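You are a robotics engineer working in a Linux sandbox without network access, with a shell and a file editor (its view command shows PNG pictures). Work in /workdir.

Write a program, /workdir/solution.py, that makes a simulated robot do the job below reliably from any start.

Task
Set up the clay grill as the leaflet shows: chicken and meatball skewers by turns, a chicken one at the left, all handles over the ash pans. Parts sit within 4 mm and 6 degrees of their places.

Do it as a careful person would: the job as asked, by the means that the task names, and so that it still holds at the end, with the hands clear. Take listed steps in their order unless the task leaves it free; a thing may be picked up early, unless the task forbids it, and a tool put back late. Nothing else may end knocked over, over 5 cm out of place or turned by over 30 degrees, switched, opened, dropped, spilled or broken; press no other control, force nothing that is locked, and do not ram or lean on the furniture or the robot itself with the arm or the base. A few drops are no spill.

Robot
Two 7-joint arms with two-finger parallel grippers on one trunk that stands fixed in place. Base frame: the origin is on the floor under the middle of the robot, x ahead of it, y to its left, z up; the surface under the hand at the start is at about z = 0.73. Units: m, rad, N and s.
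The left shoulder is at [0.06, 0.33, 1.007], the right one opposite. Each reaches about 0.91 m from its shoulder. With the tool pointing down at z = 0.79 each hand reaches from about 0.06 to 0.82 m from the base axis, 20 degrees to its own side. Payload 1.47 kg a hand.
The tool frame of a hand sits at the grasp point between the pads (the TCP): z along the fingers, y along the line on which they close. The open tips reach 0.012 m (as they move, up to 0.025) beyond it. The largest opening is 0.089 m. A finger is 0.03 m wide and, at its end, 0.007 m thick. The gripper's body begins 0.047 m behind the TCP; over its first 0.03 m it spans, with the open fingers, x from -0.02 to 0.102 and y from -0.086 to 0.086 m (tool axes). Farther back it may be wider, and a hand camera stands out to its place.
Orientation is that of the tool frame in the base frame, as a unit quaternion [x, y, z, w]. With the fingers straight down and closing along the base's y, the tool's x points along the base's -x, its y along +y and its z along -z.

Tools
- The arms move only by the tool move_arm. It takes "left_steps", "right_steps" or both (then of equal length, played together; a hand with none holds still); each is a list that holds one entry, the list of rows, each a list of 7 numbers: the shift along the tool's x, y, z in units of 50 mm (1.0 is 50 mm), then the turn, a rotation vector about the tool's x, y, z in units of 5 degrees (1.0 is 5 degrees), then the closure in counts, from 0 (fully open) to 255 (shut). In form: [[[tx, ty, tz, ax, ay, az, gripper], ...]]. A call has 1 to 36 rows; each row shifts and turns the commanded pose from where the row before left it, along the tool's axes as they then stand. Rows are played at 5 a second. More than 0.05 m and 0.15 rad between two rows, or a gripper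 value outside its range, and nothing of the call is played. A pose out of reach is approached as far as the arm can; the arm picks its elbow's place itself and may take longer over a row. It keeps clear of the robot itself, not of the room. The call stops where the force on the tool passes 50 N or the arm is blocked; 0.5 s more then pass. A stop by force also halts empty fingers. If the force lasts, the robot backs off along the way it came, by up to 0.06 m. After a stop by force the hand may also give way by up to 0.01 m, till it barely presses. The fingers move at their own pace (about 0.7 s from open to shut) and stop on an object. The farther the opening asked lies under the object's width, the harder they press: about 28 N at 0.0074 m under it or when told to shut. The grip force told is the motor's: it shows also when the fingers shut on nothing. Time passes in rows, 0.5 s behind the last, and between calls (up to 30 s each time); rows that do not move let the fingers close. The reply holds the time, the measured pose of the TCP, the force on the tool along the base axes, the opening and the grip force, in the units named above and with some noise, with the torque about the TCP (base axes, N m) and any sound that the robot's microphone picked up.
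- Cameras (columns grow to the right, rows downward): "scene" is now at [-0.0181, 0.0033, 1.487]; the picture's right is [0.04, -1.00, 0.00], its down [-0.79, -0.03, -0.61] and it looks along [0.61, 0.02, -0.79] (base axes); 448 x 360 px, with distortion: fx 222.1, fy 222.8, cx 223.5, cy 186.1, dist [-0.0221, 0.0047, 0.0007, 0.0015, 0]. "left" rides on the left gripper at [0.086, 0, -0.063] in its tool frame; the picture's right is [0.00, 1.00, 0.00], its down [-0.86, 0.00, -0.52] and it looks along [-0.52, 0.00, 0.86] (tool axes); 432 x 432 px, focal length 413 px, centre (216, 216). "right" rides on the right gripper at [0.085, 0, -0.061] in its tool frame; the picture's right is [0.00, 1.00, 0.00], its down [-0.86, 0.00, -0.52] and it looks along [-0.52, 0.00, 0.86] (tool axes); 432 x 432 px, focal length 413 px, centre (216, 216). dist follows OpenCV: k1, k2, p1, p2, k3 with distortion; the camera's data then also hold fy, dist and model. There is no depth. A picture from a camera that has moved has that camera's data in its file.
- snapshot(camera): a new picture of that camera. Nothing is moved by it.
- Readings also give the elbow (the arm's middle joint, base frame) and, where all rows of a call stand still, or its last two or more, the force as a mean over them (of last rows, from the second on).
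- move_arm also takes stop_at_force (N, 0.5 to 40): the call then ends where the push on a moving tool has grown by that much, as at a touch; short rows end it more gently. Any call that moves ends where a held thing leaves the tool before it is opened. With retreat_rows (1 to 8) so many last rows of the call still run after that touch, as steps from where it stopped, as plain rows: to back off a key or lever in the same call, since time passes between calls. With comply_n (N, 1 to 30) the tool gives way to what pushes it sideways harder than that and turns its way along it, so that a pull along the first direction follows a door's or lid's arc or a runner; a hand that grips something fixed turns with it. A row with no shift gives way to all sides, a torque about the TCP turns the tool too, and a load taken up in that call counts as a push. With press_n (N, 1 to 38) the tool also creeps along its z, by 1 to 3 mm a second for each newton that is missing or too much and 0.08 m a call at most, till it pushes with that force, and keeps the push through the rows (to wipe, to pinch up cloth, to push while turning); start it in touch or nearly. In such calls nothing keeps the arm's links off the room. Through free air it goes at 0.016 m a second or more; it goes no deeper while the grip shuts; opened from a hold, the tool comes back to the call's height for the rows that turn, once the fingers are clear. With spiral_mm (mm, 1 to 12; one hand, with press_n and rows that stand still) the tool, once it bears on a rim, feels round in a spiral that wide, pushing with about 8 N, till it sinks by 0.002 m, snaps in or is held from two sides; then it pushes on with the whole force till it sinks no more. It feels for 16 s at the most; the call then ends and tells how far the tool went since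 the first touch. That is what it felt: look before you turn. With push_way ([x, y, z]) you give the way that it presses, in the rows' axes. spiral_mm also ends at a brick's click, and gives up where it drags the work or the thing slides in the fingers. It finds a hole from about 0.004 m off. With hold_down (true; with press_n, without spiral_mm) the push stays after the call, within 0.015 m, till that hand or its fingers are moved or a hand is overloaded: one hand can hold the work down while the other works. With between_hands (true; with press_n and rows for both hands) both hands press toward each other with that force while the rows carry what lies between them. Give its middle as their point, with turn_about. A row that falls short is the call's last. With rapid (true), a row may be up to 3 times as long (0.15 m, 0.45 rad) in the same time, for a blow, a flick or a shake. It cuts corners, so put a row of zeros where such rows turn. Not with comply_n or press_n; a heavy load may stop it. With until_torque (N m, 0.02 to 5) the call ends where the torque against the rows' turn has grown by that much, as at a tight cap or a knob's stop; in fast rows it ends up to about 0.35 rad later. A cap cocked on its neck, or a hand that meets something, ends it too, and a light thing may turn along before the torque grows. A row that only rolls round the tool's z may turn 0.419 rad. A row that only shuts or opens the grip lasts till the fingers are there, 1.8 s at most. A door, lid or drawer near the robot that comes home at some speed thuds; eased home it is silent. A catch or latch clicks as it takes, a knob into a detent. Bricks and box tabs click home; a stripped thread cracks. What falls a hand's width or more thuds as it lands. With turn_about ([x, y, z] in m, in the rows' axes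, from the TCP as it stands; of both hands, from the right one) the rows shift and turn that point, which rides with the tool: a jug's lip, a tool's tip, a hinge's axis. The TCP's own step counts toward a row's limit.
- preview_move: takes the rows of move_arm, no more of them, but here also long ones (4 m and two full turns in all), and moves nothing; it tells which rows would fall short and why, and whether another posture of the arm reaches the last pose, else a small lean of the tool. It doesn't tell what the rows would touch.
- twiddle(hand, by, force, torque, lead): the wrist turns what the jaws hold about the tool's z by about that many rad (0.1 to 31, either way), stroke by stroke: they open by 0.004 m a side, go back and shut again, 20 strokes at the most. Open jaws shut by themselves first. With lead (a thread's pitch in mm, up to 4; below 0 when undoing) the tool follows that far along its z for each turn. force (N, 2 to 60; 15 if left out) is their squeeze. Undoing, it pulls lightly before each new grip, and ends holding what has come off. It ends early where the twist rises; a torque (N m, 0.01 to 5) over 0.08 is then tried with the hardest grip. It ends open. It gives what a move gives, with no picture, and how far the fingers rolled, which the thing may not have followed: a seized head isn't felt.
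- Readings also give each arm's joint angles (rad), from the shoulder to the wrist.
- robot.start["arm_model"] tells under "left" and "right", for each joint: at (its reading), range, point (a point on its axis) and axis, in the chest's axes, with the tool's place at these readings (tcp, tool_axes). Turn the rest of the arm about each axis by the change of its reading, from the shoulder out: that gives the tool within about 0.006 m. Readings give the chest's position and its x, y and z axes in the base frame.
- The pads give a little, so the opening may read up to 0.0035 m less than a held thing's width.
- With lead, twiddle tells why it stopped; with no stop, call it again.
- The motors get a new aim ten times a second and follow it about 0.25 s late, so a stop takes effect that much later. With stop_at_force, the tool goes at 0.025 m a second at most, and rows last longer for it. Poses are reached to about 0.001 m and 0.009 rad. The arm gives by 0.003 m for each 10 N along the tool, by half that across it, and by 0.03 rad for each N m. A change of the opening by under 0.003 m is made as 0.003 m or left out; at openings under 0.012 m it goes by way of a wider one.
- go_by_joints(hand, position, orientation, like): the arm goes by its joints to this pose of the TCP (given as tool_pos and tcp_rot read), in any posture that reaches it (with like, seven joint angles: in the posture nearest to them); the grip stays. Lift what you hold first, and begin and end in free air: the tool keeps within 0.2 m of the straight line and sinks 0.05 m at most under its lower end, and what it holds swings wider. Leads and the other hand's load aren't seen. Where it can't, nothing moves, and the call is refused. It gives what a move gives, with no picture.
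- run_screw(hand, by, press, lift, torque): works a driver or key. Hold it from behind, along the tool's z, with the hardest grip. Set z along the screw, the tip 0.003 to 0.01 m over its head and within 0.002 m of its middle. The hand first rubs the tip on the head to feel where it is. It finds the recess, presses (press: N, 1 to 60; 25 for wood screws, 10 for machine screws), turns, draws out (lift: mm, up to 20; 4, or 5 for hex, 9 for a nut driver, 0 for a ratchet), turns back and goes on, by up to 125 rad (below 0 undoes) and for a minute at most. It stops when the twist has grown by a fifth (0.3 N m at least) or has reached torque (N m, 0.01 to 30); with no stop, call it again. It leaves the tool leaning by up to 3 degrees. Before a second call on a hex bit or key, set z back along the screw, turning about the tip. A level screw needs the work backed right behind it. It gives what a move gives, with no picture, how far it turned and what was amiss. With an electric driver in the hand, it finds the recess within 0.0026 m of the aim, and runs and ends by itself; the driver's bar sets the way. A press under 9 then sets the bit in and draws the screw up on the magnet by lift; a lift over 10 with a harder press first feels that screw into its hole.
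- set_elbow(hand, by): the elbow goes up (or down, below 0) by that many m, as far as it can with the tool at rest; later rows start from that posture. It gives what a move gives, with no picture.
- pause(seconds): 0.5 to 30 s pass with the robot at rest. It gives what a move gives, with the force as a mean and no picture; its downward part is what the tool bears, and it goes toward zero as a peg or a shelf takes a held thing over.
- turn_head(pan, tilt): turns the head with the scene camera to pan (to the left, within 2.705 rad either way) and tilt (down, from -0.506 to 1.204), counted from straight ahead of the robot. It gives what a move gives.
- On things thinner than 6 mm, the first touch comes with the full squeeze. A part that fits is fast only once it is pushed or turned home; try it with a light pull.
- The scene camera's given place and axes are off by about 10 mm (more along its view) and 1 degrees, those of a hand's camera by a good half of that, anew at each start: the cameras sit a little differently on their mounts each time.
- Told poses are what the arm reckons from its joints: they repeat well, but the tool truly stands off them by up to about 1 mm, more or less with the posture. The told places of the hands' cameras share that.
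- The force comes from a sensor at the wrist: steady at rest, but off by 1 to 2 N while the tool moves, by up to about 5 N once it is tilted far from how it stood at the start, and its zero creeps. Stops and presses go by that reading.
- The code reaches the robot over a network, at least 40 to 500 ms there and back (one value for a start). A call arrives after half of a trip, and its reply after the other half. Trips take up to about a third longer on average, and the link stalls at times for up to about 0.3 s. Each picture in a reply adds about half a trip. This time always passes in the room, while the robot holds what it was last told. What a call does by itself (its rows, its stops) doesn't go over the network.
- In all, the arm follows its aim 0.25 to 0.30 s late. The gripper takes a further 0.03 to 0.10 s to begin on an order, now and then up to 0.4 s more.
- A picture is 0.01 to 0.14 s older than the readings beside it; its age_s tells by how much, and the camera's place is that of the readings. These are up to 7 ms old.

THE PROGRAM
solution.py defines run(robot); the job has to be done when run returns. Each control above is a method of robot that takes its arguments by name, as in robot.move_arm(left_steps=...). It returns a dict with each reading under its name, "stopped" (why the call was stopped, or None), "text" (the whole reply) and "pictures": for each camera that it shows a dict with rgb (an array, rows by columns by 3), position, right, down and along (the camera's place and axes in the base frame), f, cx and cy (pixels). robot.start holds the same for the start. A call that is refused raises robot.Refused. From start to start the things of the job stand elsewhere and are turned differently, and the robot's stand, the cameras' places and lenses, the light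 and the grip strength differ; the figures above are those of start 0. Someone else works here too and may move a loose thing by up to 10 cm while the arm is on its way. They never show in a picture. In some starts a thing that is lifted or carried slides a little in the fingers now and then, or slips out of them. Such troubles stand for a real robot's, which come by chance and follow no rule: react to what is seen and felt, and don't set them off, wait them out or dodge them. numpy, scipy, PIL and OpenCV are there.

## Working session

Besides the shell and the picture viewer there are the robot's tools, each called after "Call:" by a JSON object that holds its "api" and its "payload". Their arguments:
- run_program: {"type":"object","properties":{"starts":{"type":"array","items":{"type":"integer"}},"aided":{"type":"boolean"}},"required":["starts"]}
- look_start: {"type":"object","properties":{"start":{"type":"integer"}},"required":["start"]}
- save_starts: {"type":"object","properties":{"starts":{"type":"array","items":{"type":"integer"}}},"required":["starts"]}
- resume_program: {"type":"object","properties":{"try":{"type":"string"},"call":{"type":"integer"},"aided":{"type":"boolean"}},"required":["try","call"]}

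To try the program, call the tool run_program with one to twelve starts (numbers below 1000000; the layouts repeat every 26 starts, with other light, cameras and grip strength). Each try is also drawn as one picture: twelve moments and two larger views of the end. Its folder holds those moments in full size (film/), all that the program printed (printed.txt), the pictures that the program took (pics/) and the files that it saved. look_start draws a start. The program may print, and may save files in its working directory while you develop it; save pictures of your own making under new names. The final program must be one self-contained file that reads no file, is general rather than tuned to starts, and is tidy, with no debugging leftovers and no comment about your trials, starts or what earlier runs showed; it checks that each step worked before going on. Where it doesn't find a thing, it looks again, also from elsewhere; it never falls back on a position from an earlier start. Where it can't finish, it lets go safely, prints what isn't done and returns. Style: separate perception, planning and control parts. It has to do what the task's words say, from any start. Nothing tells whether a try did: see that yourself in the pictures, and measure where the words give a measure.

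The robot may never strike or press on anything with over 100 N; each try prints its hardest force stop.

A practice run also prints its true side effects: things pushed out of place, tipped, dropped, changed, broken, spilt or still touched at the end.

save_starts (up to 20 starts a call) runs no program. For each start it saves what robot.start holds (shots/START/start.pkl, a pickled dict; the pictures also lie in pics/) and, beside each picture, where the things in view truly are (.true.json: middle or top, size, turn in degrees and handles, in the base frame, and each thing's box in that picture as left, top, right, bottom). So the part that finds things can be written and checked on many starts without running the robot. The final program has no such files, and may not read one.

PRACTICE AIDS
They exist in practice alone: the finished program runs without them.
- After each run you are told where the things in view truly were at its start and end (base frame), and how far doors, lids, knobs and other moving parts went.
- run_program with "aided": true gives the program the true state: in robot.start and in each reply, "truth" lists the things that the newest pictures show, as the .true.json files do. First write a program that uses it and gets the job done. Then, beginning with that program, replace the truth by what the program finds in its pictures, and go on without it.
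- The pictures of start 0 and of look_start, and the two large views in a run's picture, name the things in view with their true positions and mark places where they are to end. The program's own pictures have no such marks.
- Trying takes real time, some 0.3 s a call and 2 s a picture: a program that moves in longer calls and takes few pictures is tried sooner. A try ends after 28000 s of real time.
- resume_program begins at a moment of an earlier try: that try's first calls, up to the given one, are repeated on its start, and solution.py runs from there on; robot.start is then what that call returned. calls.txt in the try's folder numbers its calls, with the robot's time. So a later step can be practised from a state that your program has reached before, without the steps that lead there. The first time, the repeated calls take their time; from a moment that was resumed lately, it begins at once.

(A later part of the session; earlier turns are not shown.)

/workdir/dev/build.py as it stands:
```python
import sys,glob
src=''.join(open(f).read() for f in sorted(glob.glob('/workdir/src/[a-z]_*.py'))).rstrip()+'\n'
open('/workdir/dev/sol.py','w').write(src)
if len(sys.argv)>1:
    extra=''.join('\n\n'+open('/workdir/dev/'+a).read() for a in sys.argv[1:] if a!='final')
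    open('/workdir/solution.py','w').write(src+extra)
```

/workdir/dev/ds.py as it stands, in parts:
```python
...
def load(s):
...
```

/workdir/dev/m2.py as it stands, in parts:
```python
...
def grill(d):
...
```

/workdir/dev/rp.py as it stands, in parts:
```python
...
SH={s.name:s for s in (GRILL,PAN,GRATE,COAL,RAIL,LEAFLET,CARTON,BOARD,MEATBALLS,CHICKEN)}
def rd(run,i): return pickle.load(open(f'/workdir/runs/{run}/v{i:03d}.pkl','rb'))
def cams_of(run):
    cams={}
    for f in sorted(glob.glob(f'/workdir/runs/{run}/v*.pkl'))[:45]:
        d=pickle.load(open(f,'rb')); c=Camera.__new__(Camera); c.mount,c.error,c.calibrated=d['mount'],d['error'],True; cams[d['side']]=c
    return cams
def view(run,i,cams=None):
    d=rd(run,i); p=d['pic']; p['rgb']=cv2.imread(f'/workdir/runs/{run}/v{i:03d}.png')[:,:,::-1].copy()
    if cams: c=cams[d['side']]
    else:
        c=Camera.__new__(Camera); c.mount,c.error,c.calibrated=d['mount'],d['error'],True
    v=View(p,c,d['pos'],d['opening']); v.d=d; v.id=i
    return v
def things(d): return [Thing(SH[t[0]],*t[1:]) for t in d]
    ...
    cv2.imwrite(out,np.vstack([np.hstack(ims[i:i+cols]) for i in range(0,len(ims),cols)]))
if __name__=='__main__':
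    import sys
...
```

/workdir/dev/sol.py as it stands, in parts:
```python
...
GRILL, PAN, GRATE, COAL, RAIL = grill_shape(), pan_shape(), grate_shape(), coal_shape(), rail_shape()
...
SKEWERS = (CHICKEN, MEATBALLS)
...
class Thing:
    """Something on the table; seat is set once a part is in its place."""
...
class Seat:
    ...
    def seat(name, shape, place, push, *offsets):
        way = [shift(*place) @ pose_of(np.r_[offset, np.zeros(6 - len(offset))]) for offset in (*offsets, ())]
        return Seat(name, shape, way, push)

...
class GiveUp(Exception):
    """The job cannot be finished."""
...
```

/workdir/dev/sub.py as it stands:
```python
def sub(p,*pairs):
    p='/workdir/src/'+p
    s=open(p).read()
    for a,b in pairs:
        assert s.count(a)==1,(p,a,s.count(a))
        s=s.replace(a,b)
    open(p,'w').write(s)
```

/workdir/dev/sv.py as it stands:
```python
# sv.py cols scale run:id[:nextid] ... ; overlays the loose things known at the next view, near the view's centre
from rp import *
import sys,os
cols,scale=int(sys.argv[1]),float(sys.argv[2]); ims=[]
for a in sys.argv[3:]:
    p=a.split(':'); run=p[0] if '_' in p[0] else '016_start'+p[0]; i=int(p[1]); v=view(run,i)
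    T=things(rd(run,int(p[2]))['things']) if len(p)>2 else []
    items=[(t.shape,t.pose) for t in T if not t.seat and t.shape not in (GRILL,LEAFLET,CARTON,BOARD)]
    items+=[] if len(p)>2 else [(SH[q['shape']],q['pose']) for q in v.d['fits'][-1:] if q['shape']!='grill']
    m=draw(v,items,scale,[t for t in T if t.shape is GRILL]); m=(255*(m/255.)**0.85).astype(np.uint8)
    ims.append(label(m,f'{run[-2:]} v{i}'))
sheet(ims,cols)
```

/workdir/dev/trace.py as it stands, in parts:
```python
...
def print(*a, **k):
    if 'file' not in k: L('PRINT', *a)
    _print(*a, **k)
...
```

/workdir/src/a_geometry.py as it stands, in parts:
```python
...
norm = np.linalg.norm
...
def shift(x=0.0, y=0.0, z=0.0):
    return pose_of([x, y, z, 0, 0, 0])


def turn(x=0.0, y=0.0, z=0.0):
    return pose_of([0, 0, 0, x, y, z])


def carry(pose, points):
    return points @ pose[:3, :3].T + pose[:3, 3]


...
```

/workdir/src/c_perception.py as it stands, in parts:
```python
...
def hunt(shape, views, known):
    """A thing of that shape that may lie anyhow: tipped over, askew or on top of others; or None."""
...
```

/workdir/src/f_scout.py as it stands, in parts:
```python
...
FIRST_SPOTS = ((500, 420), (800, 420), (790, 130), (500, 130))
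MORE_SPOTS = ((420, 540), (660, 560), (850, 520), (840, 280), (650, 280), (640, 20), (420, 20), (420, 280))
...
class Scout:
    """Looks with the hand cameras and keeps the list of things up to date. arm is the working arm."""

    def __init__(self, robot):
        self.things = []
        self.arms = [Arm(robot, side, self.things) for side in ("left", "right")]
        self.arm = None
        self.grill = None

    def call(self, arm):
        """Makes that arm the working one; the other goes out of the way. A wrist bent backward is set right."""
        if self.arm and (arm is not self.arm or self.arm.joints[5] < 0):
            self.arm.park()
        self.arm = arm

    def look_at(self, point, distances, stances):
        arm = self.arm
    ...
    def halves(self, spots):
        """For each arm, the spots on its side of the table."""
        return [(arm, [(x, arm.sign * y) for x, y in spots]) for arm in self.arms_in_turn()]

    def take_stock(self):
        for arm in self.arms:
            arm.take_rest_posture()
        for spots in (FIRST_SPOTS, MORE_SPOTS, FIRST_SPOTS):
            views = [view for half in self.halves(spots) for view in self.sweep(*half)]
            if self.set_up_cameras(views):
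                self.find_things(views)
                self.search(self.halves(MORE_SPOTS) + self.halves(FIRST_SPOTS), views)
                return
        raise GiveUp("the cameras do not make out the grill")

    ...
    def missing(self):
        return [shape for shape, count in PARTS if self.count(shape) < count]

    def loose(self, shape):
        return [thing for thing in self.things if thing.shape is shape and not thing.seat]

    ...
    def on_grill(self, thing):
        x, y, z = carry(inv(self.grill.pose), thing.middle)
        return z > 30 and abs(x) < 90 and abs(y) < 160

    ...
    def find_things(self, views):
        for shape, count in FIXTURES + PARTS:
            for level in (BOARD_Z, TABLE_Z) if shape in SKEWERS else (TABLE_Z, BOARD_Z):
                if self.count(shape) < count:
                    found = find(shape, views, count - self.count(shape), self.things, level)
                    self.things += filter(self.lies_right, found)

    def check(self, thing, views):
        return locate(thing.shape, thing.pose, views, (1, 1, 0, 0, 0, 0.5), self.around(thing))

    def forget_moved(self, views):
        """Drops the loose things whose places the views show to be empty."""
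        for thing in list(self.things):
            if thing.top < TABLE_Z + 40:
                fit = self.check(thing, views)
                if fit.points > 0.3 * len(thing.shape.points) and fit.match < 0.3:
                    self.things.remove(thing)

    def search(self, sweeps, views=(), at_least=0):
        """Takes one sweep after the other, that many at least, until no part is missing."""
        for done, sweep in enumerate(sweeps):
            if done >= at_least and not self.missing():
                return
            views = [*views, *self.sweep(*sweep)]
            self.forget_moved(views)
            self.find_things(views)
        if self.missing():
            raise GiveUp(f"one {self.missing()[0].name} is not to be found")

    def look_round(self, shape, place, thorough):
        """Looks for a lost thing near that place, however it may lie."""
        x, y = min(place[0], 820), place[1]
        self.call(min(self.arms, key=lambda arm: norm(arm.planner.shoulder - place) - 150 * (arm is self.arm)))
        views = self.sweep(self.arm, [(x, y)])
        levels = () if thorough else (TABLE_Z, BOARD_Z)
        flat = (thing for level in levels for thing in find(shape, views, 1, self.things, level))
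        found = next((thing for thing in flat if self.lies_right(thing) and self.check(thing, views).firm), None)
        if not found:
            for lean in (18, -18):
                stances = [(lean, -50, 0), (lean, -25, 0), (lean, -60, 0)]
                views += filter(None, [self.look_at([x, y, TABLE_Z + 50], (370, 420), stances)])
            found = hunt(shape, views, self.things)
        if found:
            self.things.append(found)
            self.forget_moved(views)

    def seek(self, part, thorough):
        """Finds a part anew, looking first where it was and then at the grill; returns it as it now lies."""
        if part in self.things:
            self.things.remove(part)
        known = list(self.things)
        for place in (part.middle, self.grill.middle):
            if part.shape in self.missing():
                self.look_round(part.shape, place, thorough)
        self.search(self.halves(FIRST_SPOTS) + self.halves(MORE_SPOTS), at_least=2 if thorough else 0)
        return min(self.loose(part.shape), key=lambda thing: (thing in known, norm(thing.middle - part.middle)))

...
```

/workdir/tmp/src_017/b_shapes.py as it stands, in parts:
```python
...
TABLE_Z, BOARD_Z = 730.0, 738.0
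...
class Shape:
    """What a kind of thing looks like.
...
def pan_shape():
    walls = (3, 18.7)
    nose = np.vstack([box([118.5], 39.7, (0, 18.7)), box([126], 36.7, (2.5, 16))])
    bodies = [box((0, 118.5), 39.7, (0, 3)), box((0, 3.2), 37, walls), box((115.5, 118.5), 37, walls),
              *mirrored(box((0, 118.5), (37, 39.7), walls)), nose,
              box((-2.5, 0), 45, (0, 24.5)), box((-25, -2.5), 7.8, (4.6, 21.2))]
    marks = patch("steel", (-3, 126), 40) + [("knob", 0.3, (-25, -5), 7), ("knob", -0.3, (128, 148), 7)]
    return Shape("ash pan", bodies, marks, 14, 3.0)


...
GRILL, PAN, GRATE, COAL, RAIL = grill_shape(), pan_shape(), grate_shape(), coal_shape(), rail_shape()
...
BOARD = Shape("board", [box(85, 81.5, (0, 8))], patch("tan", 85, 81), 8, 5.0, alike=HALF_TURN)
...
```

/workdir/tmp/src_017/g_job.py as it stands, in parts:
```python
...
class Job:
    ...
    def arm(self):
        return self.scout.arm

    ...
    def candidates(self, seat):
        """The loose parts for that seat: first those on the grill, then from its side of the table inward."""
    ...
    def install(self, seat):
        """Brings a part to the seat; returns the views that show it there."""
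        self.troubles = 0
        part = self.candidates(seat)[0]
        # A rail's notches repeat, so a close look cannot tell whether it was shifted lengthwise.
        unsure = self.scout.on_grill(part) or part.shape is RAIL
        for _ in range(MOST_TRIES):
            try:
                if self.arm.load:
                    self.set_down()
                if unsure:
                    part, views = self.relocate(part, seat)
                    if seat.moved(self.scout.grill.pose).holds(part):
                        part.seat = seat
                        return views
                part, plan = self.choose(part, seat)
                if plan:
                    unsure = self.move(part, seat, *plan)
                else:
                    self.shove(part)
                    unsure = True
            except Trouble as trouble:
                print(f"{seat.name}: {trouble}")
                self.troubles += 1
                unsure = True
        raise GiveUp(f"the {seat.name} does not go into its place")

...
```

Call:
{"api": "run_program", "payload": {"starts": [60,61,62,63], "aided": true}}

```text
start 60: the program ran to its end; ended at 2937 s after 1550 calls; force stops 0; side effects: none; picture: runs/017_start60/film.png
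truly, at the start (base frame, m): clay grill middle [0.604, 0.059, 0.787], turned -85.0 degrees; ash pan middle [0.579, 0.513, 0.742], turned -60.0 degrees; fire grate middle [0.869, 0.425, 0.74], turned -73.0 degrees; charcoal stick middle [0.835, 0.234, 0.744], turned -70.0 degrees; charcoal stick middle [0.744, 0.288, 0.744], turned -95.0 degrees; skewer rail middle [0.386, 0.098, 0.741], turned -71.0 degrees; ash pan middle [0.553, -0.403, 0.742], turned -123.0 degrees; fire grate middle [0.764, -0.386, 0.74], turned -80.0 degrees; charcoal stick middle [0.8, -0.03, 0.744], turned -63.0 degrees; charcoal stick middle [0.8, -0.212, 0.744], turned -103.0 degrees; charcoal stick middle [0.767, -0.268, 0.744], turned -91.0 degrees; skewer rail middle [0.47, -0.129, 0.741], turned -90.0 degrees; chicken skewer middle [0.603, 0.385, 0.748], turned -92.0 degrees; meatball skewer middle [0.627, -0.155, 0.748], turned -90.0 degrees; chicken skewer middle [0.601, 0.331, 0.748], turned -92.0 degrees; meatball skewer middle [0.627, -0.209, 0.748], turned -90.0 degrees
truly, at the end (base frame, m): clay grill middle [0.604, 0.059, 0.787], turned -85.0 degrees; ash pan middle [0.573, 0.125, 0.777], turned -85.0 degrees; fire grate middle [0.599, 0.125, 0.8], turned -86.0 degrees; charcoal stick middle [0.602, 0.086, 0.811], turned 95.0 degrees; charcoal stick middle [0.595, 0.167, 0.811], turned 95.0 degrees; charcoal stick middle [0.599, 0.125, 0.811], turned 96.0 degrees; skewer rail middle [0.558, 0.056, 0.846], turned -85.0 degrees; ash pan middle [0.585, -0.011, 0.777], turned -85.0 degrees; fire grate middle [0.725, -0.201, 0.747], turned -86.0 degrees; charcoal stick middle [0.812, -0.034, 0.744], turned -35.0 degrees; charcoal stick middle [0.649, -0.222, 0.752], turned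 -11.0 degrees; charcoal stick middle [0.61, -0.02, 0.783], turned -85.0 degrees; skewer rail middle [0.651, 0.064, 0.846], turned -85.0 degrees; chicken skewer middle [0.578, 0.169, 0.85], turned -85.0 degrees; meatball skewer middle [0.592, 0.037, 0.85], turned -85.0 degrees; chicken skewer middle [0.587, 0.08, 0.85], turned -85.0 degrees
left ash pan: dropped on purpose 8/11
right ash pan: dropped on purpose 11/14
right fire grate: dropped on purpose 11/14
SKIP right fire grate one fire grate is not to be found
left fire grate: dropped on purpose 9/12
charcoal stick 1: dropped on purpose 36/39
charcoal stick 1: the fingers did not get hold of it
charcoal stick 2: dropped on purpose 2/5
charcoal stick 4: it is not where it was
charcoal stick 4: it is not where it was
charcoal stick 4: the fingers met something on their way
charcoal stick 4: the fingers met something on their way
charcoal stick 4: the fingers met something on their way
charcoal stick 4: the fingers met something on their way
charcoal stick 4: the fingers met something on their way
SKIP charcoal stick 4 the charcoal stick 4 does not go into its place
charcoal stick 5: the fingers met something on their way
charcoal stick 5: dropped on purpose 20/23
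charcoal stick 5: it is not where it was
charcoal stick 5: it is not where it was
charcoal stick 5: the fingers met something on their way
charcoal stick 5: it is not where it was
charcoal stick 5: it is not where it was
SKIP charcoal stick 5 the charcoal stick 5 does not go into its place
charcoal stick 6: it is not where it was
charcoal stick 6: it is not where it was
charcoal stick 6: it is not where it was
charcoal stick 6: it is not where it was
charcoal stick 6: it is not where it was
charcoal stick 6: it is not where it was
charcoal stick 6: it is not where it was
charcoal stick 6: dropped on purpose 5/8
SKIP charcoal stick 6 the charcoal stick 6 does not go into its place
rear rail: dropped on purpose 11/14
front rail: dropped on purpose 6/9
chicken skewer in notch 1: dropped on purpose 4/7
chicken skewer in notch 3: dropped on purpose 16/19
chicken skewer in notch 5: dropped on purpose 6/9
meatball skewer in notch 2: it is not where it was
meatball skewer in notch 2: dropped on purpose 11/14
meatball skewer in notch 4: it is not where it was
SKIP meatball skewer in notch 6 there is no way to take hold of the meatball skewer
The grill is set up.
sim 2937s calls 1550 views 403 wall 3657s

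start 61: the program ran to its end; ended at 1788 s after 968 calls; force stops 0; side effects: none; picture: runs/017_start61/film.png
truly, at the start (base frame, m): clay grill middle [0.612, 0.045, 0.787], turned -81.0 degrees; ash pan middle [0.544, 0.514, 0.742], turned -69.0 degrees; fire grate middle [0.779, 0.495, 0.74], turned -119.0 degrees; charcoal stick middle [0.76, 0.225, 0.744], turned -84.0 degrees; charcoal stick middle [0.752, 0.294, 0.744], turned -89.0 degrees; charcoal stick middle [0.762, 0.357, 0.744], turned -95.0 degrees; skewer rail middle [0.416, 0.165, 0.741], turned -100.0 degrees; ash pan middle [0.576, -0.417, 0.742], turned -91.0 degrees; fire grate middle [0.811, -0.386, 0.74], turned -97.0 degrees; charcoal stick middle [0.794, -0.103, 0.744], turned -87.0 degrees; charcoal stick middle [0.824, -0.2, 0.744], turned -122.0 degrees; charcoal stick middle [0.744, -0.235, 0.744], turned -75.0 degrees; skewer rail middle [0.464, -0.137, 0.741], turned -95.0 degrees; chicken skewer middle [0.612, 0.365, 0.748], turned -92.0 degrees; meatball skewer middle [0.6, -0.173, 0.748], turned -85.0 degrees; chicken skewer middle [0.611, 0.311, 0.748], turned -92.0 degrees
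truly, at the end (base frame, m): clay grill middle [0.612, 0.045, 0.787], turned -81.0 degrees; ash pan middle [0.576, 0.108, 0.777], turned -81.0 degrees; fire grate middle [0.624, -0.021, 0.8], turned -81.0 degrees; charcoal stick middle [0.595, 0.155, 0.805], turned -81.0 degrees; charcoal stick middle [0.619, 0.068, 0.804], turned -81.0 degrees; charcoal stick middle [0.599, 0.132, 0.783], turned -81.0 degrees; skewer rail middle [0.566, 0.038, 0.846], turned -81.0 degrees; ash pan middle [0.597, -0.026, 0.777], turned -81.0 degrees; fire grate middle [0.723, -0.162, 0.755], turned -88.0 degrees; charcoal stick middle [0.604, 0.092, 0.783], turned 99.0 degrees; charcoal stick middle [0.603, 0.113, 0.805], turned 99.0 degrees; charcoal stick middle [0.747, -0.224, 0.746], turned -80.0 degrees; skewer rail middle [0.658, 0.052, 0.846], turned -81.0 degrees; chicken skewer middle [0.58, 0.151, 0.85], turned 99.0 degrees; meatball skewer middle [0.577, -0.164, 0.75], turned 57.0 degrees; chicken skewer middle [0.593, 0.064, 0.85], turned -81.0 degrees
left ash pan: dropped on purpose 22/25
right ash pan: dropped on purpose 17/20
right fire grate: the grill is not where it was
right fire grate: dropped on purpose 7/10
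SKIP left fire grate there is no way to take hold of the fire grate
charcoal stick 1: dropped on purpose 13/16
charcoal stick 1: the fingers did not get hold of it
charcoal stick 1: the fingers did not get hold of it
charcoal stick 1: the fingers did not get hold of it
charcoal stick 1: the fingers did not get hold of it
charcoal stick 1: the fingers did not get hold of it
charcoal stick 1: the fingers did not get hold of it
charcoal stick 1: the fingers did not get hold of it
SKIP charcoal stick 1 the charcoal stick 1 does not go into its place
charcoal stick 2: dropped on purpose 4/7
charcoal stick 1: it is not where it was
SKIP charcoal stick 1 there is no way to take hold of the charcoal stick
charcoal stick 3: dropped on purpose 13/15
charcoal stick 3: the fingers met something on their way
charcoal stick 3: the fingers did not get hold of it
charcoal stick 3: the fingers did not get hold of it
SKIP charcoal stick 3 the charcoal stick 3 does not go into its place
SKIP charcoal stick 4 there is no way to take hold of the charcoal stick
SKIP charcoal stick 5 there is no way to take hold of the charcoal stick
SKIP charcoal stick 6 there is no way to take hold of the charcoal stick
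rear rail: dropped on purpose 7/10
front rail: dropped on purpose 7/10
chicken skewer in notch 1: dropped on purpose 10/13
chicken skewer in notch 5: dropped on purpose 6/9
meatball skewer in notch 2: dropped on purpose 9/12
meatball skewer in notch 4: dropped on purpose 6/9
meatball skewer in notch 4: it is not where it was
SKIP meatball skewer in notch 6 there is no way to take hold of the meatball skewer
The grill is set up.
sim 1788s calls 968 views 219 wall 2554s

start 62: the program ran to its end; ended at 1523 s after 828 calls; force stops 0; side effects: konro grate0 was dropped, not set down; konro rail0 was dropped, not set down; konro rail1 was dropped, not set down; picture: runs/017_start62/film.png
truly, at the start (base frame, m): clay grill middle [0.63, 0.051, 0.787], turned -90.0 degrees; ash pan middle [0.656, 0.523, 0.742], turned -84.0 degrees; fire grate middle [0.826, 0.466, 0.74], turned -83.0 degrees; charcoal stick middle [0.756, 0.307, 0.744], turned -98.0 degrees; charcoal stick middle [0.769, 0.362, 0.744], turned -98.0 degrees; skewer rail middle [0.402, 0.168, 0.741], turned -78.0 degrees; ash pan middle [0.539, -0.413, 0.742], turned -116.0 degrees; fire grate middle [0.81, -0.408, 0.74], turned -68.0 degrees; charcoal stick middle [0.798, -0.14, 0.744], turned -60.0 degrees; charcoal stick middle [0.896, -0.122, 0.744], turned -92.0 degrees; charcoal stick middle [0.77, -0.265, 0.744], turned -104.0 degrees; skewer rail middle [0.523, -0.095, 0.741], turned -91.0 degrees; chicken skewer middle [0.61, 0.384, 0.748], turned -86.0 degrees; meatball skewer middle [0.632, -0.177, 0.748], turned -91.0 degrees; chicken skewer middle [0.614, 0.33, 0.748], turned -86.0 degrees; meatball skewer middle [0.632, -0.231, 0.748], turned -91.0 degrees
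truly, at the end (base frame, m): clay grill middle [0.63, 0.051, 0.787], turned -90.0 degrees; ash pan middle [0.528, 0.245, 0.75], turned -81.0 degrees; fire grate middle [0.631, 0.118, 0.8], turned -90.0 degrees; charcoal stick middle [0.63, 0.078, 0.811], turned -90.0 degrees; charcoal stick middle [0.63, 0.159, 0.811], turned 90.0 degrees; charcoal stick middle [0.63, 0.118, 0.811], turned 90.0 degrees; skewer rail middle [0.584, 0.052, 0.846], turned -90.0 degrees; ash pan middle [0.604, 0.119, 0.777], turned -90.0 degrees; fire grate middle [0.63, -0.015, 0.8], turned -90.0 degrees; charcoal stick middle [0.629, -0.055, 0.811], turned 90.0 degrees; charcoal stick middle [0.63, 0.024, 0.811], turned 90.0 degrees; charcoal stick middle [0.63, -0.015, 0.811], turned -90.0 degrees; skewer rail middle [0.676, 0.051, 0.846], turned 90.0 degrees; chicken skewer middle [0.615, 0.16, 0.851], turned -14.0 degrees; meatball skewer middle [0.611, -0.139, 0.742], turned -92.0 degrees; chicken skewer middle [0.615, 0.074, 0.85], turned -90.0 degrees
left ash pan: dropped on purpose 16/19
SKIP right ash pan there is no way to take hold of the ash pan
left fire grate: dropped on purpose 11/14
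charcoal stick 2: dropped on purpose 23/26
charcoal stick 2: it is not where it was
charcoal stick 3: dropped on purpose 16/19
charcoal stick 4: dropped on purpose 12/15
charcoal stick 5: dropped on purpose 10/13
rear rail: dropped on purpose 4/7
rear rail: it slipped out of the fingers
front rail: dropped on purpose 8/11
chicken skewer in notch 3: dropped on purpose 17/20
chicken skewer in notch 5: dropped on purpose 12/15
meatball skewer in notch 2: dropped on purpose 15/18
meatball skewer in notch 6: dropped on purpose 8/11
meatball skewer in notch 6: it is not where it was
meatball skewer in notch 6: the fingers did not get hold of it
SKIP meatball skewer in notch 6 there is no way to take hold of the meatball skewer
The grill is set up.
sim 1523s calls 828 views 182 wall 2105s

start 63: the program ran to its end; ended at 2224 s after 1313 calls; force stops 0; side effects: konro grate0 was dropped, not set down; konro rail1 was dropped, not set down; konro rail0 was dropped, not set down; konro grate1 was dropped, not set down; picture: runs/017_start63/film.png
truly, at the start (base frame, m): clay grill middle [0.649, 0.05, 0.787], turned -85.0 degrees; ash pan middle [0.57, 0.519, 0.742], turned -60.0 degrees; fire grate middle [0.782, 0.506, 0.74], turned -64.0 degrees; charcoal stick middle [0.76, 0.24, 0.744], turned -90.0 degrees; charcoal stick middle [0.766, 0.309, 0.744], turned -87.0 degrees; charcoal stick middle [0.771, 0.379, 0.744], turned -107.0 degrees; skewer rail middle [0.435, 0.112, 0.741], turned -80.0 degrees; ash pan middle [0.546, -0.408, 0.742], turned -77.0 degrees; fire grate middle [0.895, -0.266, 0.74], turned -61.0 degrees; charcoal stick middle [0.749, -0.15, 0.744], turned -95.0 degrees; charcoal stick middle [0.769, -0.212,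 0.744], turned -94.0 degrees; charcoal stick middle [0.748, -0.277, 0.744], turned -111.0 degrees; skewer rail middle [0.49, -0.11, 0.741], turned -90.0 degrees; chicken skewer middle [0.618, 0.376, 0.748], turned -97.0 degrees; meatball skewer middle [0.61, -0.161, 0.748], turned -93.0 degrees; chicken skewer middle [0.612, 0.322, 0.748], turned -97.0 degrees
truly, at the end (base frame, m): clay grill middle [0.649, 0.05, 0.787], turned -85.0 degrees; ash pan middle [0.618, 0.115, 0.777], turned -85.0 degrees; fire grate middle [0.644, 0.116, 0.8], turned -85.0 degrees; charcoal stick middle [0.647, 0.076, 0.811], turned 95.0 degrees; charcoal stick middle [0.64, 0.157, 0.811], turned -85.0 degrees; charcoal stick middle [0.644, 0.118, 0.811], turned -85.0 degrees; skewer rail middle [0.603, 0.047, 0.846], turned -85.0 degrees; ash pan middle [0.629, -0.019, 0.777], turned -85.0 degrees; fire grate middle [0.777, -0.152, 0.758], turned -77.0 degrees; charcoal stick middle [0.658, -0.061, 0.805], turned -85.0 degrees; charcoal stick middle [0.657, -0.033, 0.783], turned -87.0 degrees; skewer rail middle [0.695, 0.055, 0.846], turned -85.0 degrees; chicken skewer middle [0.624, 0.158, 0.85], turned -85.0 degrees; meatball skewer middle [0.644, -0.061, 0.85], turned -85.0 degrees; chicken skewer middle [0.63, 0.073, 0.85], turned -85.0 degrees; meatball skewer middle [0.636, 0.028, 0.85], turned -85.0 degrees
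left ash pan: dropped on purpose 19/22
right ash pan: dropped on purpose 18/20
right fire grate: dropped on purpose 13/16
SKIP right fire grate one fire grate is not to be found
left fire grate: dropped on purpose 5/8
left fire grate: it slipped out of the fingers
charcoal stick 1: dropped on purpose 16/19
charcoal stick 2: dropped on purpose 6/9
charcoal stick 3: dropped on purpose 11/14
charcoal stick 4: the fingers met something on their way
charcoal stick 4: the fingers met something on their way
charcoal stick 4: the fingers met something on their way
charcoal stick 4: the fingers met something on their way
charcoal stick 4: the fingers met something on their way
charcoal stick 4: dropped on purpose 7/10
charcoal stick 4: it slipped out of the fingers
charcoal stick 4: it is not where it was
SKIP charcoal stick 4 the charcoal stick 4 does not go into its place
charcoal stick 5: it is not where it was
charcoal stick 5: the fingers met something on their way
charcoal stick 5: dropped on purpose 2/5
charcoal stick 5: it slipped out of the fingers
charcoal stick 4: the fingers did not get hold of it
charcoal stick 4: the fingers did not get hold of it
charcoal stick 4: the fingers did not get hold of it
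charcoal stick 4: the fingers did not get hold of it
charcoal stick 4: the fingers did not get hold of it
charcoal stick 4: the fingers did not get hold of it
charcoal stick 4: the fingers did not get hold of it
SKIP charcoal stick 4 the charcoal stick 4 does not go into its place
SKIP charcoal stick 6 there is no way to take hold of the charcoal stick
rear rail: dropped on purpose 4/7
front rail: dropped on purpose 6/9
chicken skewer in notch 1: dropped on purpose 5/8
chicken skewer in notch 3: dropped on purpose 16/19
chicken skewer in notch 5: dropped on purpose 15/18
meatball skewer in notch 2: dropped on purpose 17/20
meatball skewer in notch 4: dropped on purpose 5/8
meatball skewer in notch 6: dropped on purpose 6/9
The grill is set up.
sim 2224s calls 1313 views 314 wall 2927s
```

```bash
cd /workdir/dev; sed -i "s/016_start/017_start/" sv.py; W=300 python3 dr.py 017_start60 017_start61 017_start62 017_start63 | cut -c1-300
```

```text
== 017_start60
left ash pan: drop H19(510,416,749 y17 u1,-0,10)
right ash pan: drop H32(495,-212,764 y-13 u-0,-0,10)
right fire grate: drop H40- H43- !SKIP ate is not to be found
left fire grate: drop H72(802,337,756 y14 u-3,0,10)
coal 1: drop !t_get_hold_of_it
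coal 2: drop F
coal 4: !not_where_it_was F !not_where_it_was H102(768,-264,748 y-1 u0,-2,10) !ing_on_their_way H115(769,-265,745 y-0 u0,-3,10) !ing_on_their_way H129(768,-264,746 y-1 u0,-2,10) !ing_on_their_way H142(769,-265,745 y-1 u0,-2,10) !ing_on_their_way H155(768,-265,746 y-1 u0,-3,10) !ing_on_their_way !SKI
coal 5: !ing_on_their_way F drop H178- H181(646,-197,775 y-82 u-1,-1,10) !not_where_it_was H194(730,-196,764 y-92 u2,0,10) !not_where_it_was H207(652,-236,763 y83 u2,1,10) !ing_on_their_way H220(688,-196,805 y2 u0,1,10) !not_where_it_was H233(651,-239,774 y-94 u-0,-0,10) !not_where_it_was !SKIP  not
coal 6: !not_where_it_was F !not_where_it_was H250- H253(746,-237,739 y31 u1,-2,10) !not_where_it_was H266- H269(646,-188,774 y-82 u-1,-1,10) !not_where_it_was H282(728,-244,734 y5 u-2,0,10) !not_where_it_was H295- H298(647,-191,772 y-83 u-1,-1,10) !not_where_it_was H311- H314(658,-188,771 y-84 u-1,
rear rail: drop H345(588,-2,849 y3 u0,-1,10)
front rail: drop F
chicken 1: drop F
chicken 3: drop
chicken 5: drop F
meatball 2: !not_where_it_was F drop H380(608,-108,742 y-0 u-0,-0,10)
meatball 4: !not_where_it_was F
meatball 6: !shove-x2 !SKIP of the meatball skewer !grill_is_set_up.
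== 017_start61
left ash pan: drop H19(417,80,762 y-3 u-3,0,10)
right ash pan: drop H27(431,-46,757 y31 u2,-1,10)
right fire grate: !not_where_it_was drop H36(722,-169,757 y-1 u-0,-3,10)
left fire grate: !shove-x2 !SKIP hold of the fire grate
coal 1: drop H53(640,172,859 y11 u0,-0,10) !t_get_hold_of_itx7 !SKIP  not go into its place
coal 2: drop F
coal 1: H90(604,90,783 y4 u0,-2,10) H99- H102- !not_where_it_was F !shove+ H134(747,-224,746 y10 u-0,-2,10) !shove-x2 !SKIP  of the charcoal stick
coal 3: drop !ing_on_their_way !t_get_hold_of_itx2 !SKIP  not go into its place
coal 4: !shove-x2 !SKIP  of the charcoal stick
coal 5: !shove-x2 !SKIP  of the charcoal stick
coal 6: !shove-x2 !SKIP  of the charcoal stick
rear rail: drop F
front rail: drop F
chicken 1: drop F
chicken 5: drop F
meatball 2: drop H187(583,-196,778 y-8 u4,-2,9)
meatball 4: drop H197- !not_where_it_was H206(608,-169,749 y-189 u1,-0,10)
meatball 6: !shove-x2 !SKIP of the meatball skewer !grill_is_set_up.
== 017_start62
left ash pan: drop H19(547,249,748 y-172 u-1,0,10)
right ash pan: !shove-x2 !SKIP ke hold of the ash pan
left fire grate: drop H34(739,307,768 y3 u0,0,10)
coal 2: drop F !not_where_it_was H48(694,236,749 y-86 u-2,-0,10)
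coal 3: drop F
coal 4: drop H72(675,-92,858 y-4 u0,0,10)
coal 5: drop F
rear rail: drop F slip H99(516,-113,740 y-4 u-0,-0,10)
front rail: drop F
chicken 3: drop
chicken 5: !shove+ F drop H131(617,117,851 y-1 u0,0,10)
meatball 2: drop H140(619,30,851 y-1 u-0,-0,10)
meatball 6: drop F !not_where_it_was H156(610,-140,742 y-1 u-0,0,10) !t_get_hold_of_it H169- H172(798,94,827 y-268 u0,4,9) !shove-x2 !SKIP of the meatball skewer !grill_is_set_up.
== 017_start63
left ash pan: drop H19(488,104,756 y12 u-2,0,10)
right ash pan: drop H27(486,-28,764 y7 u0,0,10)
right fire grate: drop H36- H39- !SKIP ate is not to be found
left fire grate: drop F slip H71(782,501,740 y27 u0,0,10)
coal 1: drop F
coal 2: drop F
coal 3: drop F
coal 4: !ing_on_their_way H106(803,-78,803 y22 u-10,-2,-1) !ing_on_their_way H111(777,-240,744 y10 u0,-0,10) !ing_on_their_way H124(777,-241,744 y10 u0,-0,10) !ing_on_their_way H137(777,-241,744 y10 u0,-0,10) !ing_on_their_way H150(777,-241,745 y10 u0,-0,10) drop H163(742,-288,744 y-44 u0,-0,10) sli
coal 5: !not_where_it_was F !ing_on_their_way H197(852,-359,744 y32 u0,-0,10) drop H210(826,-366,744 y32 u-0,0,10) slip H223(854,-368,745 y32 u0,0,10)
coal 4: !t_get_hold_of_itx7 !SKIP  not go into its place
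coal 6: !shove-x2 !SKIP  of the charcoal stick
rear rail: drop F
front rail: drop F
chicken 1: drop F
chicken 3: drop
chicken 5: drop H287(633,37,859 y3 u-0,1,10)
meatball 2: drop H296(630,26,864 y7 u-2,-2,10)
meatball 4: drop F
meatball 6: drop F !grill_is_set_up.
```

```bash
cd /workdir/dev; python3 sv.py 4 1 60:40:41 60:41:42 60:42:43 61:36:39 63:36:37 63:37:38 63:38:39 62:19:22
```

```text
(no output)
```

View /tmp/m.png

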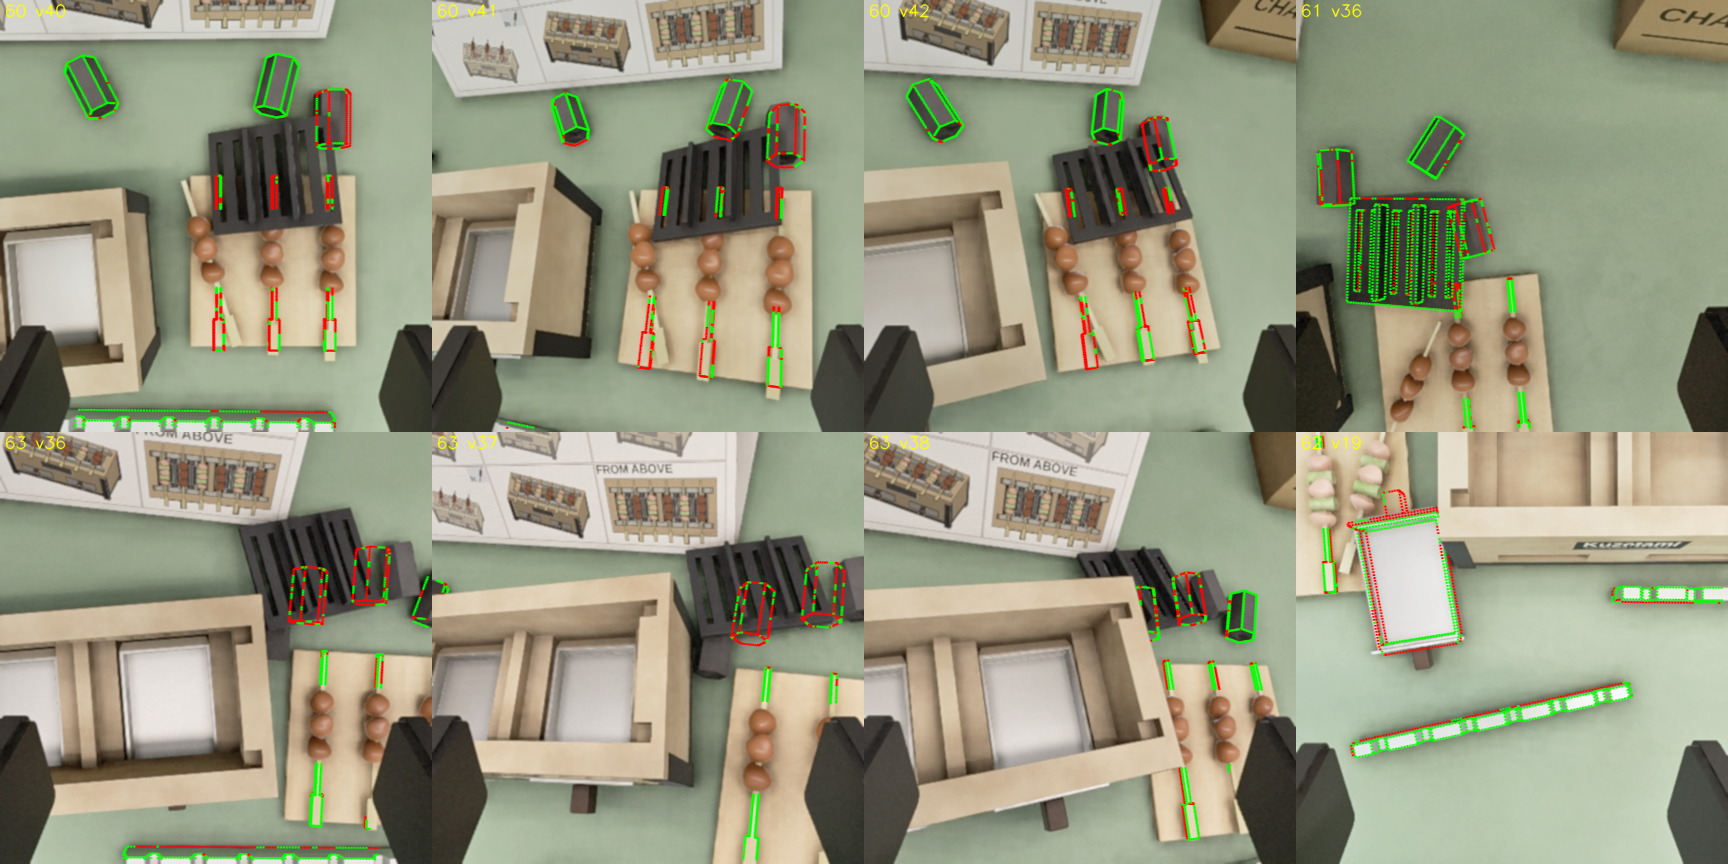

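```bash
cd /workdir/dev; grep -n "view\|PRINT\|HUNT\|plan\|fit meat" ../runs/017_start62/log.txt | sed -n '/view 15[5-9]/,/view 172/p' | cut -c1-190 | grep -v "view 16[0-6]" | tail -12; python3 sv.py 4 1 62:156:159 62:168 62:169:170 60:380:383 61:206:209 61:53:56 61:57 61:58
```

```text
1015:[741 1372.7]   HUNT meatball skewer [156, 157, 158] 6s (array([610.5, -140.3, 742.0]), 'yaw -1 up', array([-0.0, 0.4, 10.0]), 'bottom 731.5')
1017:[744 1383.1]   view 159 r [455.8 -415.3 1044.9 -0.1 -30.8 0.1] aimerr [0.0 0.1 -0.1] J 0.16 -0.68 -0.38 2.58 -0.21 0.68 -0.07
1035:[767 1417.9]   plan 0.3s [625.3 -140.1 732.0 2.5 0.0 -1.0] ('left', 'direct', 'cost 2.6 w 10 open 26', array([534.9, -139.9, 763.9, 2.0, -22.0, -1.5]), array([537.7, -58.7, 874.2, -0.1,
1038:[770 1425.1]   view 167 l [534.0 -139.9 809.3 1.6 -21.9 -1.6] aimerr [-0.1 0.0 -0.0] J 0.96 0.71 -0.14 1.59 -0.36 0.65 1.11
1039:[770 1425.1]   fit meatball skewer v167 match=0.58/0.45/189 step=[0.5 1.8 0.0 -0.0 -0.0 1.1] at=[625.8 -138.0 732.1 2.5 -0.0 0.1]
1046:[775 1432.6] PRINT meatball skewer in notch 6: the fingers did not get hold of it
1050:[780 1442.5]   view 168 l [498.5 51.3 1034.4 -0.3 -47.7 -0.3] aimerr [-0.1 -0.0 -0.0] J 0.35 -0.23 0.30 2.34 -0.95 0.51 1.40
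1054:[783 1446.2]   view 169 l [569.1 -137.7 1047.2 -0.3 -31.2 -0.2] aimerr [0.0 -0.0 -0.0] J 0.56 0.51 0.42 1.32 -0.71 1.08 1.15
1056:[786 1449.7]   view 170 l [488.2 -218.3 1007.0 18.4 -50.0 0.4] aimerr [0.0 0.1 -0.1] J 1.04 0.76 0.25 1.09 -1.12 1.46 1.46
1058:[789 1453.5]   view 171 l [488.5 -57.0 1007.8 -18.1 -49.7 -0.2] aimerr [0.0 -0.0 0.0] J 0.59 -0.02 0.15 2.22 -1.41 0.31 1.99
1059:[789 1453.5]   HUNT meatball skewer [169, 170, 171] 6s None
1061:[792 1462.8]   view 172 l [587.1 52.1 1048.0 -0.1 -30.9 -0.0] aimerr [-0.0 -0.1 0.0] J 0.51 0.07 0.05 1.90 -0.42 0.74 0.81
```

View /tmp/m.png

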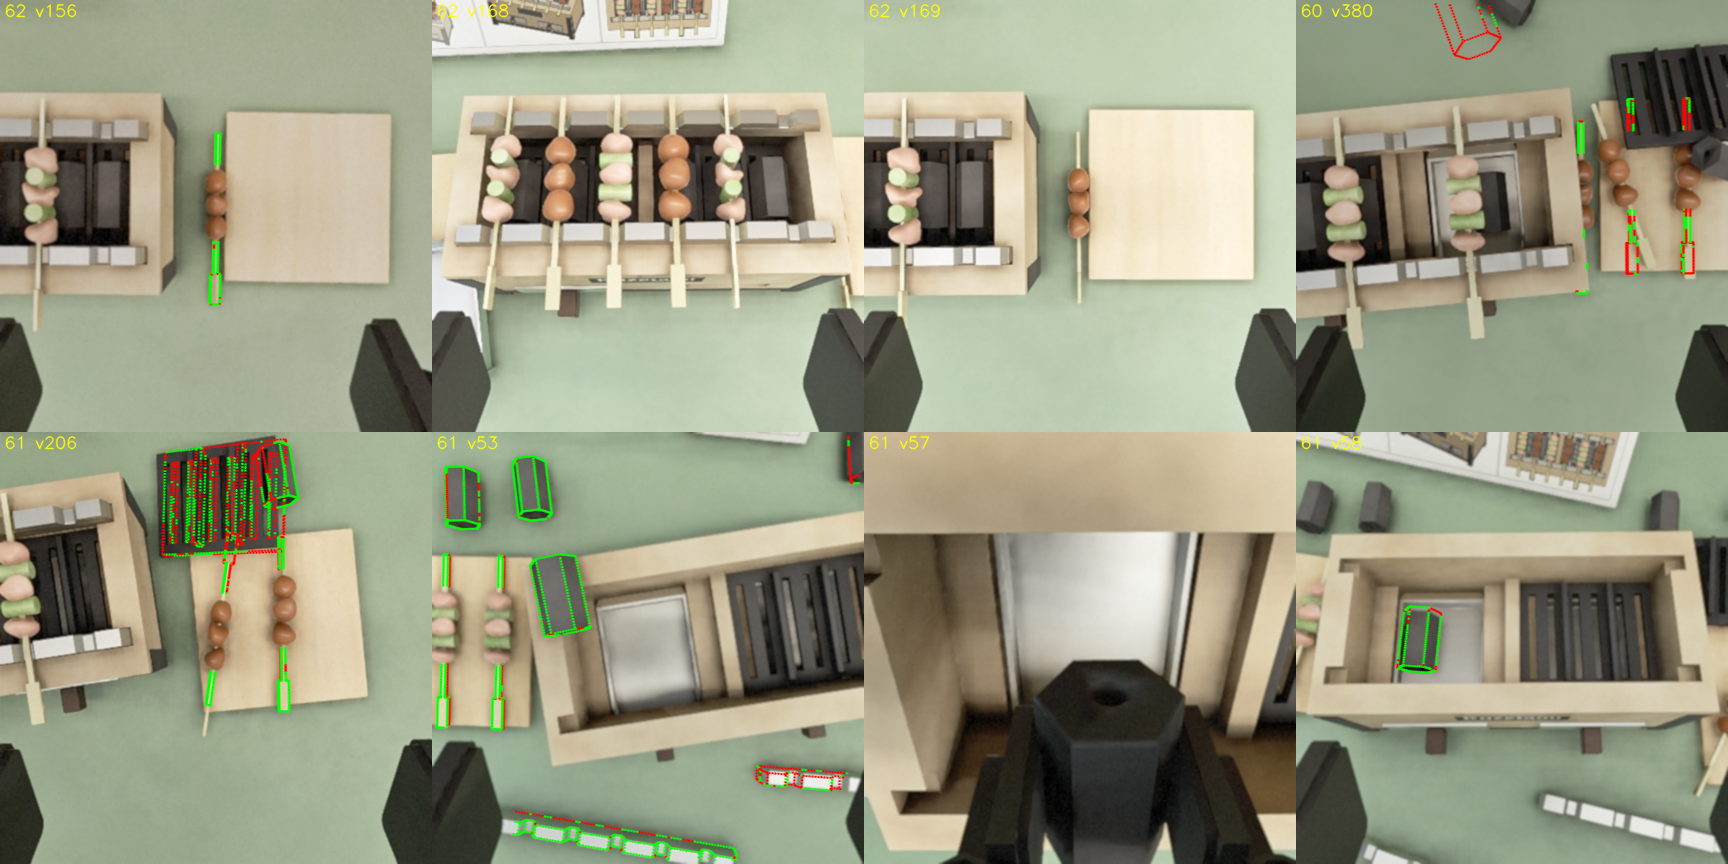

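```bash
cd /workdir/dev; python3 - <<'E'
from sub import sub
sub('b_shapes.py',
("""    return Shape("ash pan", bodies, marks, 14, 3.0)
""","""    return Shape("ash pan", bodies, marks, 14, 3.0, tumbles=[shift(123) @ turn(z=180)])
"""))
sub('f_scout.py',
('''    """Looks with the hand cameras and keeps the list of things up to date. arm is the working arm."""

    def __init__(self, robot):
        self.things = []
''','''    """Looks with the hand cameras and keeps the list of things up to date.

    arm is the working arm. lost holds, for each shape, the last thing that was gone from its place.
    """

    def __init__(self, robot):
        self.things, self.lost = [], {}
'''),
("""                self.search(self.halves(MORE_SPOTS) + self.halves(FIRST_SPOTS), views)
""","""                self.search(self.halves(MORE_SPOTS) + self.halves(FIRST_SPOTS), self.missing, views)
"""),
('''    def forget_moved(self, views):
        """Drops the loose things whose places the views show to be empty."""
        for thing in list(self.things):
            if thing.top < TABLE_Z + 40:
                fit = self.check(thing, views)
                if fit.points > 0.3 * len(thing.shape.points) and fit.match < 0.3:
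                    self.things.remove(thing)

    def search(self, sweeps, views=(), at_least=0):
        """Takes one sweep after the other, that many at least, until no part is missing."""
        for done, sweep in enumerate(sweeps):
            if done >= at_least and not self.missing():
                return
''','''    def forget(self, thing):
        if thing in self.things:
            self.things.remove(thing)
            self.lost[thing.shape] = thing

    def forget_moved(self, views, least_match=0.3):
        """Drops the loose things that the views do not show in their places."""
        for thing in [thing for thing in self.things if thing.top < TABLE_Z + 40]:
            fit = self.check(thing, views)
            if fit.points > 0.3 * len(thing.shape.points) and fit.match < (0.3 if thing.shape is BOARD else least_match):
                self.forget(thing)

    def search(self, sweeps, wanted, views=(), at_least=0):
        """Takes one sweep after the other, that many at least, as long as wanted() names a shape."""
        for done, sweep in enumerate(sweeps):
            if done >= at_least and not wanted():
                return
'''),
("""        if self.missing():
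            raise GiveUp(f"one {self.missing()[0].name} is not to be found")
""","""        if wanted():
            raise GiveUp(f"one {wanted()[0].name} is not to be found")
"""),
("""            found = hunt(shape, views, self.things)
        if found:
            self.things.append(found)
            self.forget_moved(views)
""","""            self.forget_moved(views, 0.55)
            found = hunt(shape, views, self.things)
        if found:
            self.things.append(found)
            self.forget_moved(views)
        self.find_things(views)
"""),
("""        if part in self.things:
            self.things.remove(part)
        known = list(self.things)
        for place in (part.middle, self.grill.middle):
            if part.shape in self.missing():
                self.look_round(part.shape, place, thorough)
        self.search(self.halves(FIRST_SPOTS) + self.halves(MORE_SPOTS), at_least=2 if thorough else 0)
""","""        self.forget(part)
        known, count = list(self.things), self.count(part.shape)

        def wanted():
            return [part.shape] if part.shape in self.missing() and self.count(part.shape) <= count else []

        for place in (part.middle, self.grill.middle):
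            if wanted():
                self.look_round(part.shape, place, thorough)
        self.search(self.halves(FIRST_SPOTS) + self.halves(MORE_SPOTS), wanted, at_least=2 if thorough else 0)
"""))
sub('g_job.py',
("""        part = self.candidates(seat)[0]
        # A rail's notches repeat, so a close look cannot tell whether it was shifted lengthwise.
        unsure = self.scout.on_grill(part) or part.shape is RAIL
""","""        lost = seat.shape in self.scout.missing()
        part = self.scout.lost[seat.shape] if lost else self.candidates(seat)[0]
        # A rail's notches repeat, so a close look cannot tell whether it was shifted lengthwise.
        unsure = lost or self.scout.on_grill(part) or part.shape is RAIL
"""))
E
python3 build.py > /dev/null
python3 - <<'E'
from rp import *
d=rd('017_start60',40); print(d['truth'][3]); print([ (t.get('name'),t.get('middle')) for t in d['truth']][:3])
E
```

```text
{'name': 'charcoal stick', 'centre': [0.741, 0.181, 0.744], 'size': [0.033, 0.052, 0.029], 'yaw': -103.0, 'tilt': 0, 'foot_top_z': [0.73, 0.759]}
[('clay grill', None), ('ash pan', None), ('fire grate', None)]
```

```bash
cd /workdir/dev; python3 - <<'E'
from sub import sub
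sub('f_scout.py',
("""        known, count = list(self.things), self.count(part.shape)

        def wanted():
            return [part.shape] if part.shape in self.missing() and self.count(part.shape) <= count else []
""","""        known = self.loose(part.shape)

        def wanted():
            fresh = [thing for thing in self.loose(part.shape) if thing not in known]
            return [] if fresh else [shape for shape in self.missing() if shape is part.shape]
"""))
E
python3 build.py > /dev/null
cat > t26.py <<'E'
# replay look_round's hunt on saved cases, judged by the logged truth
from rp import *
import sys,os
from multiprocessing import Pool
def true_mid(t):
    return np.array(t['centre'])*1e3
def work(f):
    run=f.split('/')[-2]; h=pickle.load(open(f,'rb')); shape=SH[h['shape']]
    cams=cams_of(run); vs=[view(run,i,cams) for i in h['ids']]
    sc=Scout.__new__(Scout); sc.things=things(h['known']); sc.lost={}; sc.grill=sc.things[0]; had=list(sc.things)
    t0=time.time(); sc.forget_moved(vs,0.55); gone=[t for t in had if t not in sc.things]
    r=hunt(shape,vs,sc.things)
    if r: sc.things.append(r); sc.forget_moved(vs)
    sc.find_things(vs); dt=time.time()-t0
    tr=vs[-1].d['truth'] or []
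    def err(t):
        c=[true_mid(q) for q in tr if q['name']==t.shape.name]
        if t.shape is BOARD: return -1
        off=np.array([50.5,0,12.2]) if t.shape is PAN else np.array([-15,0,10]) if t.shape in SKEWERS else t.shape.middle
        return min([norm(carry(t.pose,off)-x) for x in c],default=999)
    old=Thing(shape,h['pose']) if h['pose'] is not None else None
    new=[t for t in sc.things if t not in had and t is not r]
    pickle.dump(([(t.shape.name,t.pose) for t in sc.things],r and sc.things.index(r) if r in sc.things else None),open(f'/tmp/h_{run[-2:]}_{h["ids"][0]}.pkl','wb'))
    return f"{run[-2:]} {h['ids'][0]:3d} {shape.name[:6]} old {old and round(err(old))} new {r and round(err(r))} gone {[t.shape.name[:4]+str(round(err(t))) for t in had if t not in sc.things]} got {[t.shape.name[:4]+str(round(err(t))) for t in new]} {dt:.0f}s".replace("'","")
if __name__=='__main__':
    fs=[]
    for a in sys.argv[1:]:
        st,ids=a.split(':'); run=('016' if int(st)<60 else '017' if int(st)<64 else '018')+'_start'+st
        fs+=[f'/workdir/runs/{run}/hunt{int(i):03d}.pkl' for i in ids.split(',')]
    with Pool(2) as p:
        for l in p.imap(work,fs): print(l,flush=True)
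E
time python3 t26.py 56:19,31,44,78,93 57:29 58:27,38 59:25,41,56 60:19,32,40,43,72,345 61:19,27,36,53 62:19,34,48,72,99 63:19,27,36,39,71
```

```text
56  19 ash pa old 2 new 2 gone [] got [] 16s
56  31 ash pa old 2 new 2 gone [] got [] 15s
56  44 fire g old None new 3 gone [char25, char49] got [char2, char2] 6s
56  78 charco old 45 new None gone [chic54] got [char26, chic67] 5s
56  93 charco old 2 new 2 gone [meat22] got [meat2] 6s
57  29 fire g old 1 new 1 gone [meat54] got [meat58] 4s
58  27 ash pa old 1 new 1 gone [] got [] 15s
58  38 fire g old 1 new 1 gone [char2, chic8] got [chic1] 8s
59  25 ash pa old 1 new 1 gone [] got [] 16s
59  41 fire g old 1 new 1 gone [meat54, meat108] got [meat124] 7s
59  56 charco old None new None gone [] got [char16] 5s
60  19 ash pa old 1 new 1 gone [chic11] got [chic0] 17s
60  32 ash pa old 2 new 2 gone [meat55, meat109] got [meat112, meat44] 17s
60  40 fire g old None new 3 gone [char5, meat9, meat117] got [char7, meat119, meat1] 7s
60  43 fire g old None new None gone [char5] got [char65] 5s
60  72 fire g old 1 new 1 gone [] got [] 6s
60 345 skewer old 0 new 0 gone [] got [] 8s
61  19 ash pa old 0 new 0 gone [chic0] got [chic6] 16s
61  27 ash pa old 1 new 1 gone [] got [] 15s
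61  36 fire g old 0 new 0 gone [char5, meat22] got [char2, meat2] 7s
61  53 charco old 0 new 0 gone [] got [] 5s
62  19 ash pa old 19 new 1 gone [chic53] got [chic45] 16s
62  34 fire g old 1 new 1 gone [char1] got [] 7s
62  48 charco old 1 new 1 gone [] got [] 5s
62  72 charco old 1 new 1 gone [] got [] 5s
62  99 skewer old 1 new 1 gone [meat109] got [meat104] 10s
63  19 ash pa old 1 new 1 gone [chic2] got [chic3] 18s
63  27 ash pa old 1 new 1 gone [] got [] 16s
63  36 fire g old None new 1 gone [char51, char28] got [char1, char6] 6s
63  39 fire g old None new 6 gone [char28] got [char16] 5s
63  71 fire g old 1 new 1 gone [] got [] 6s
real	2m31.719s
user	4m56.194s
sys	0m1.143s
```

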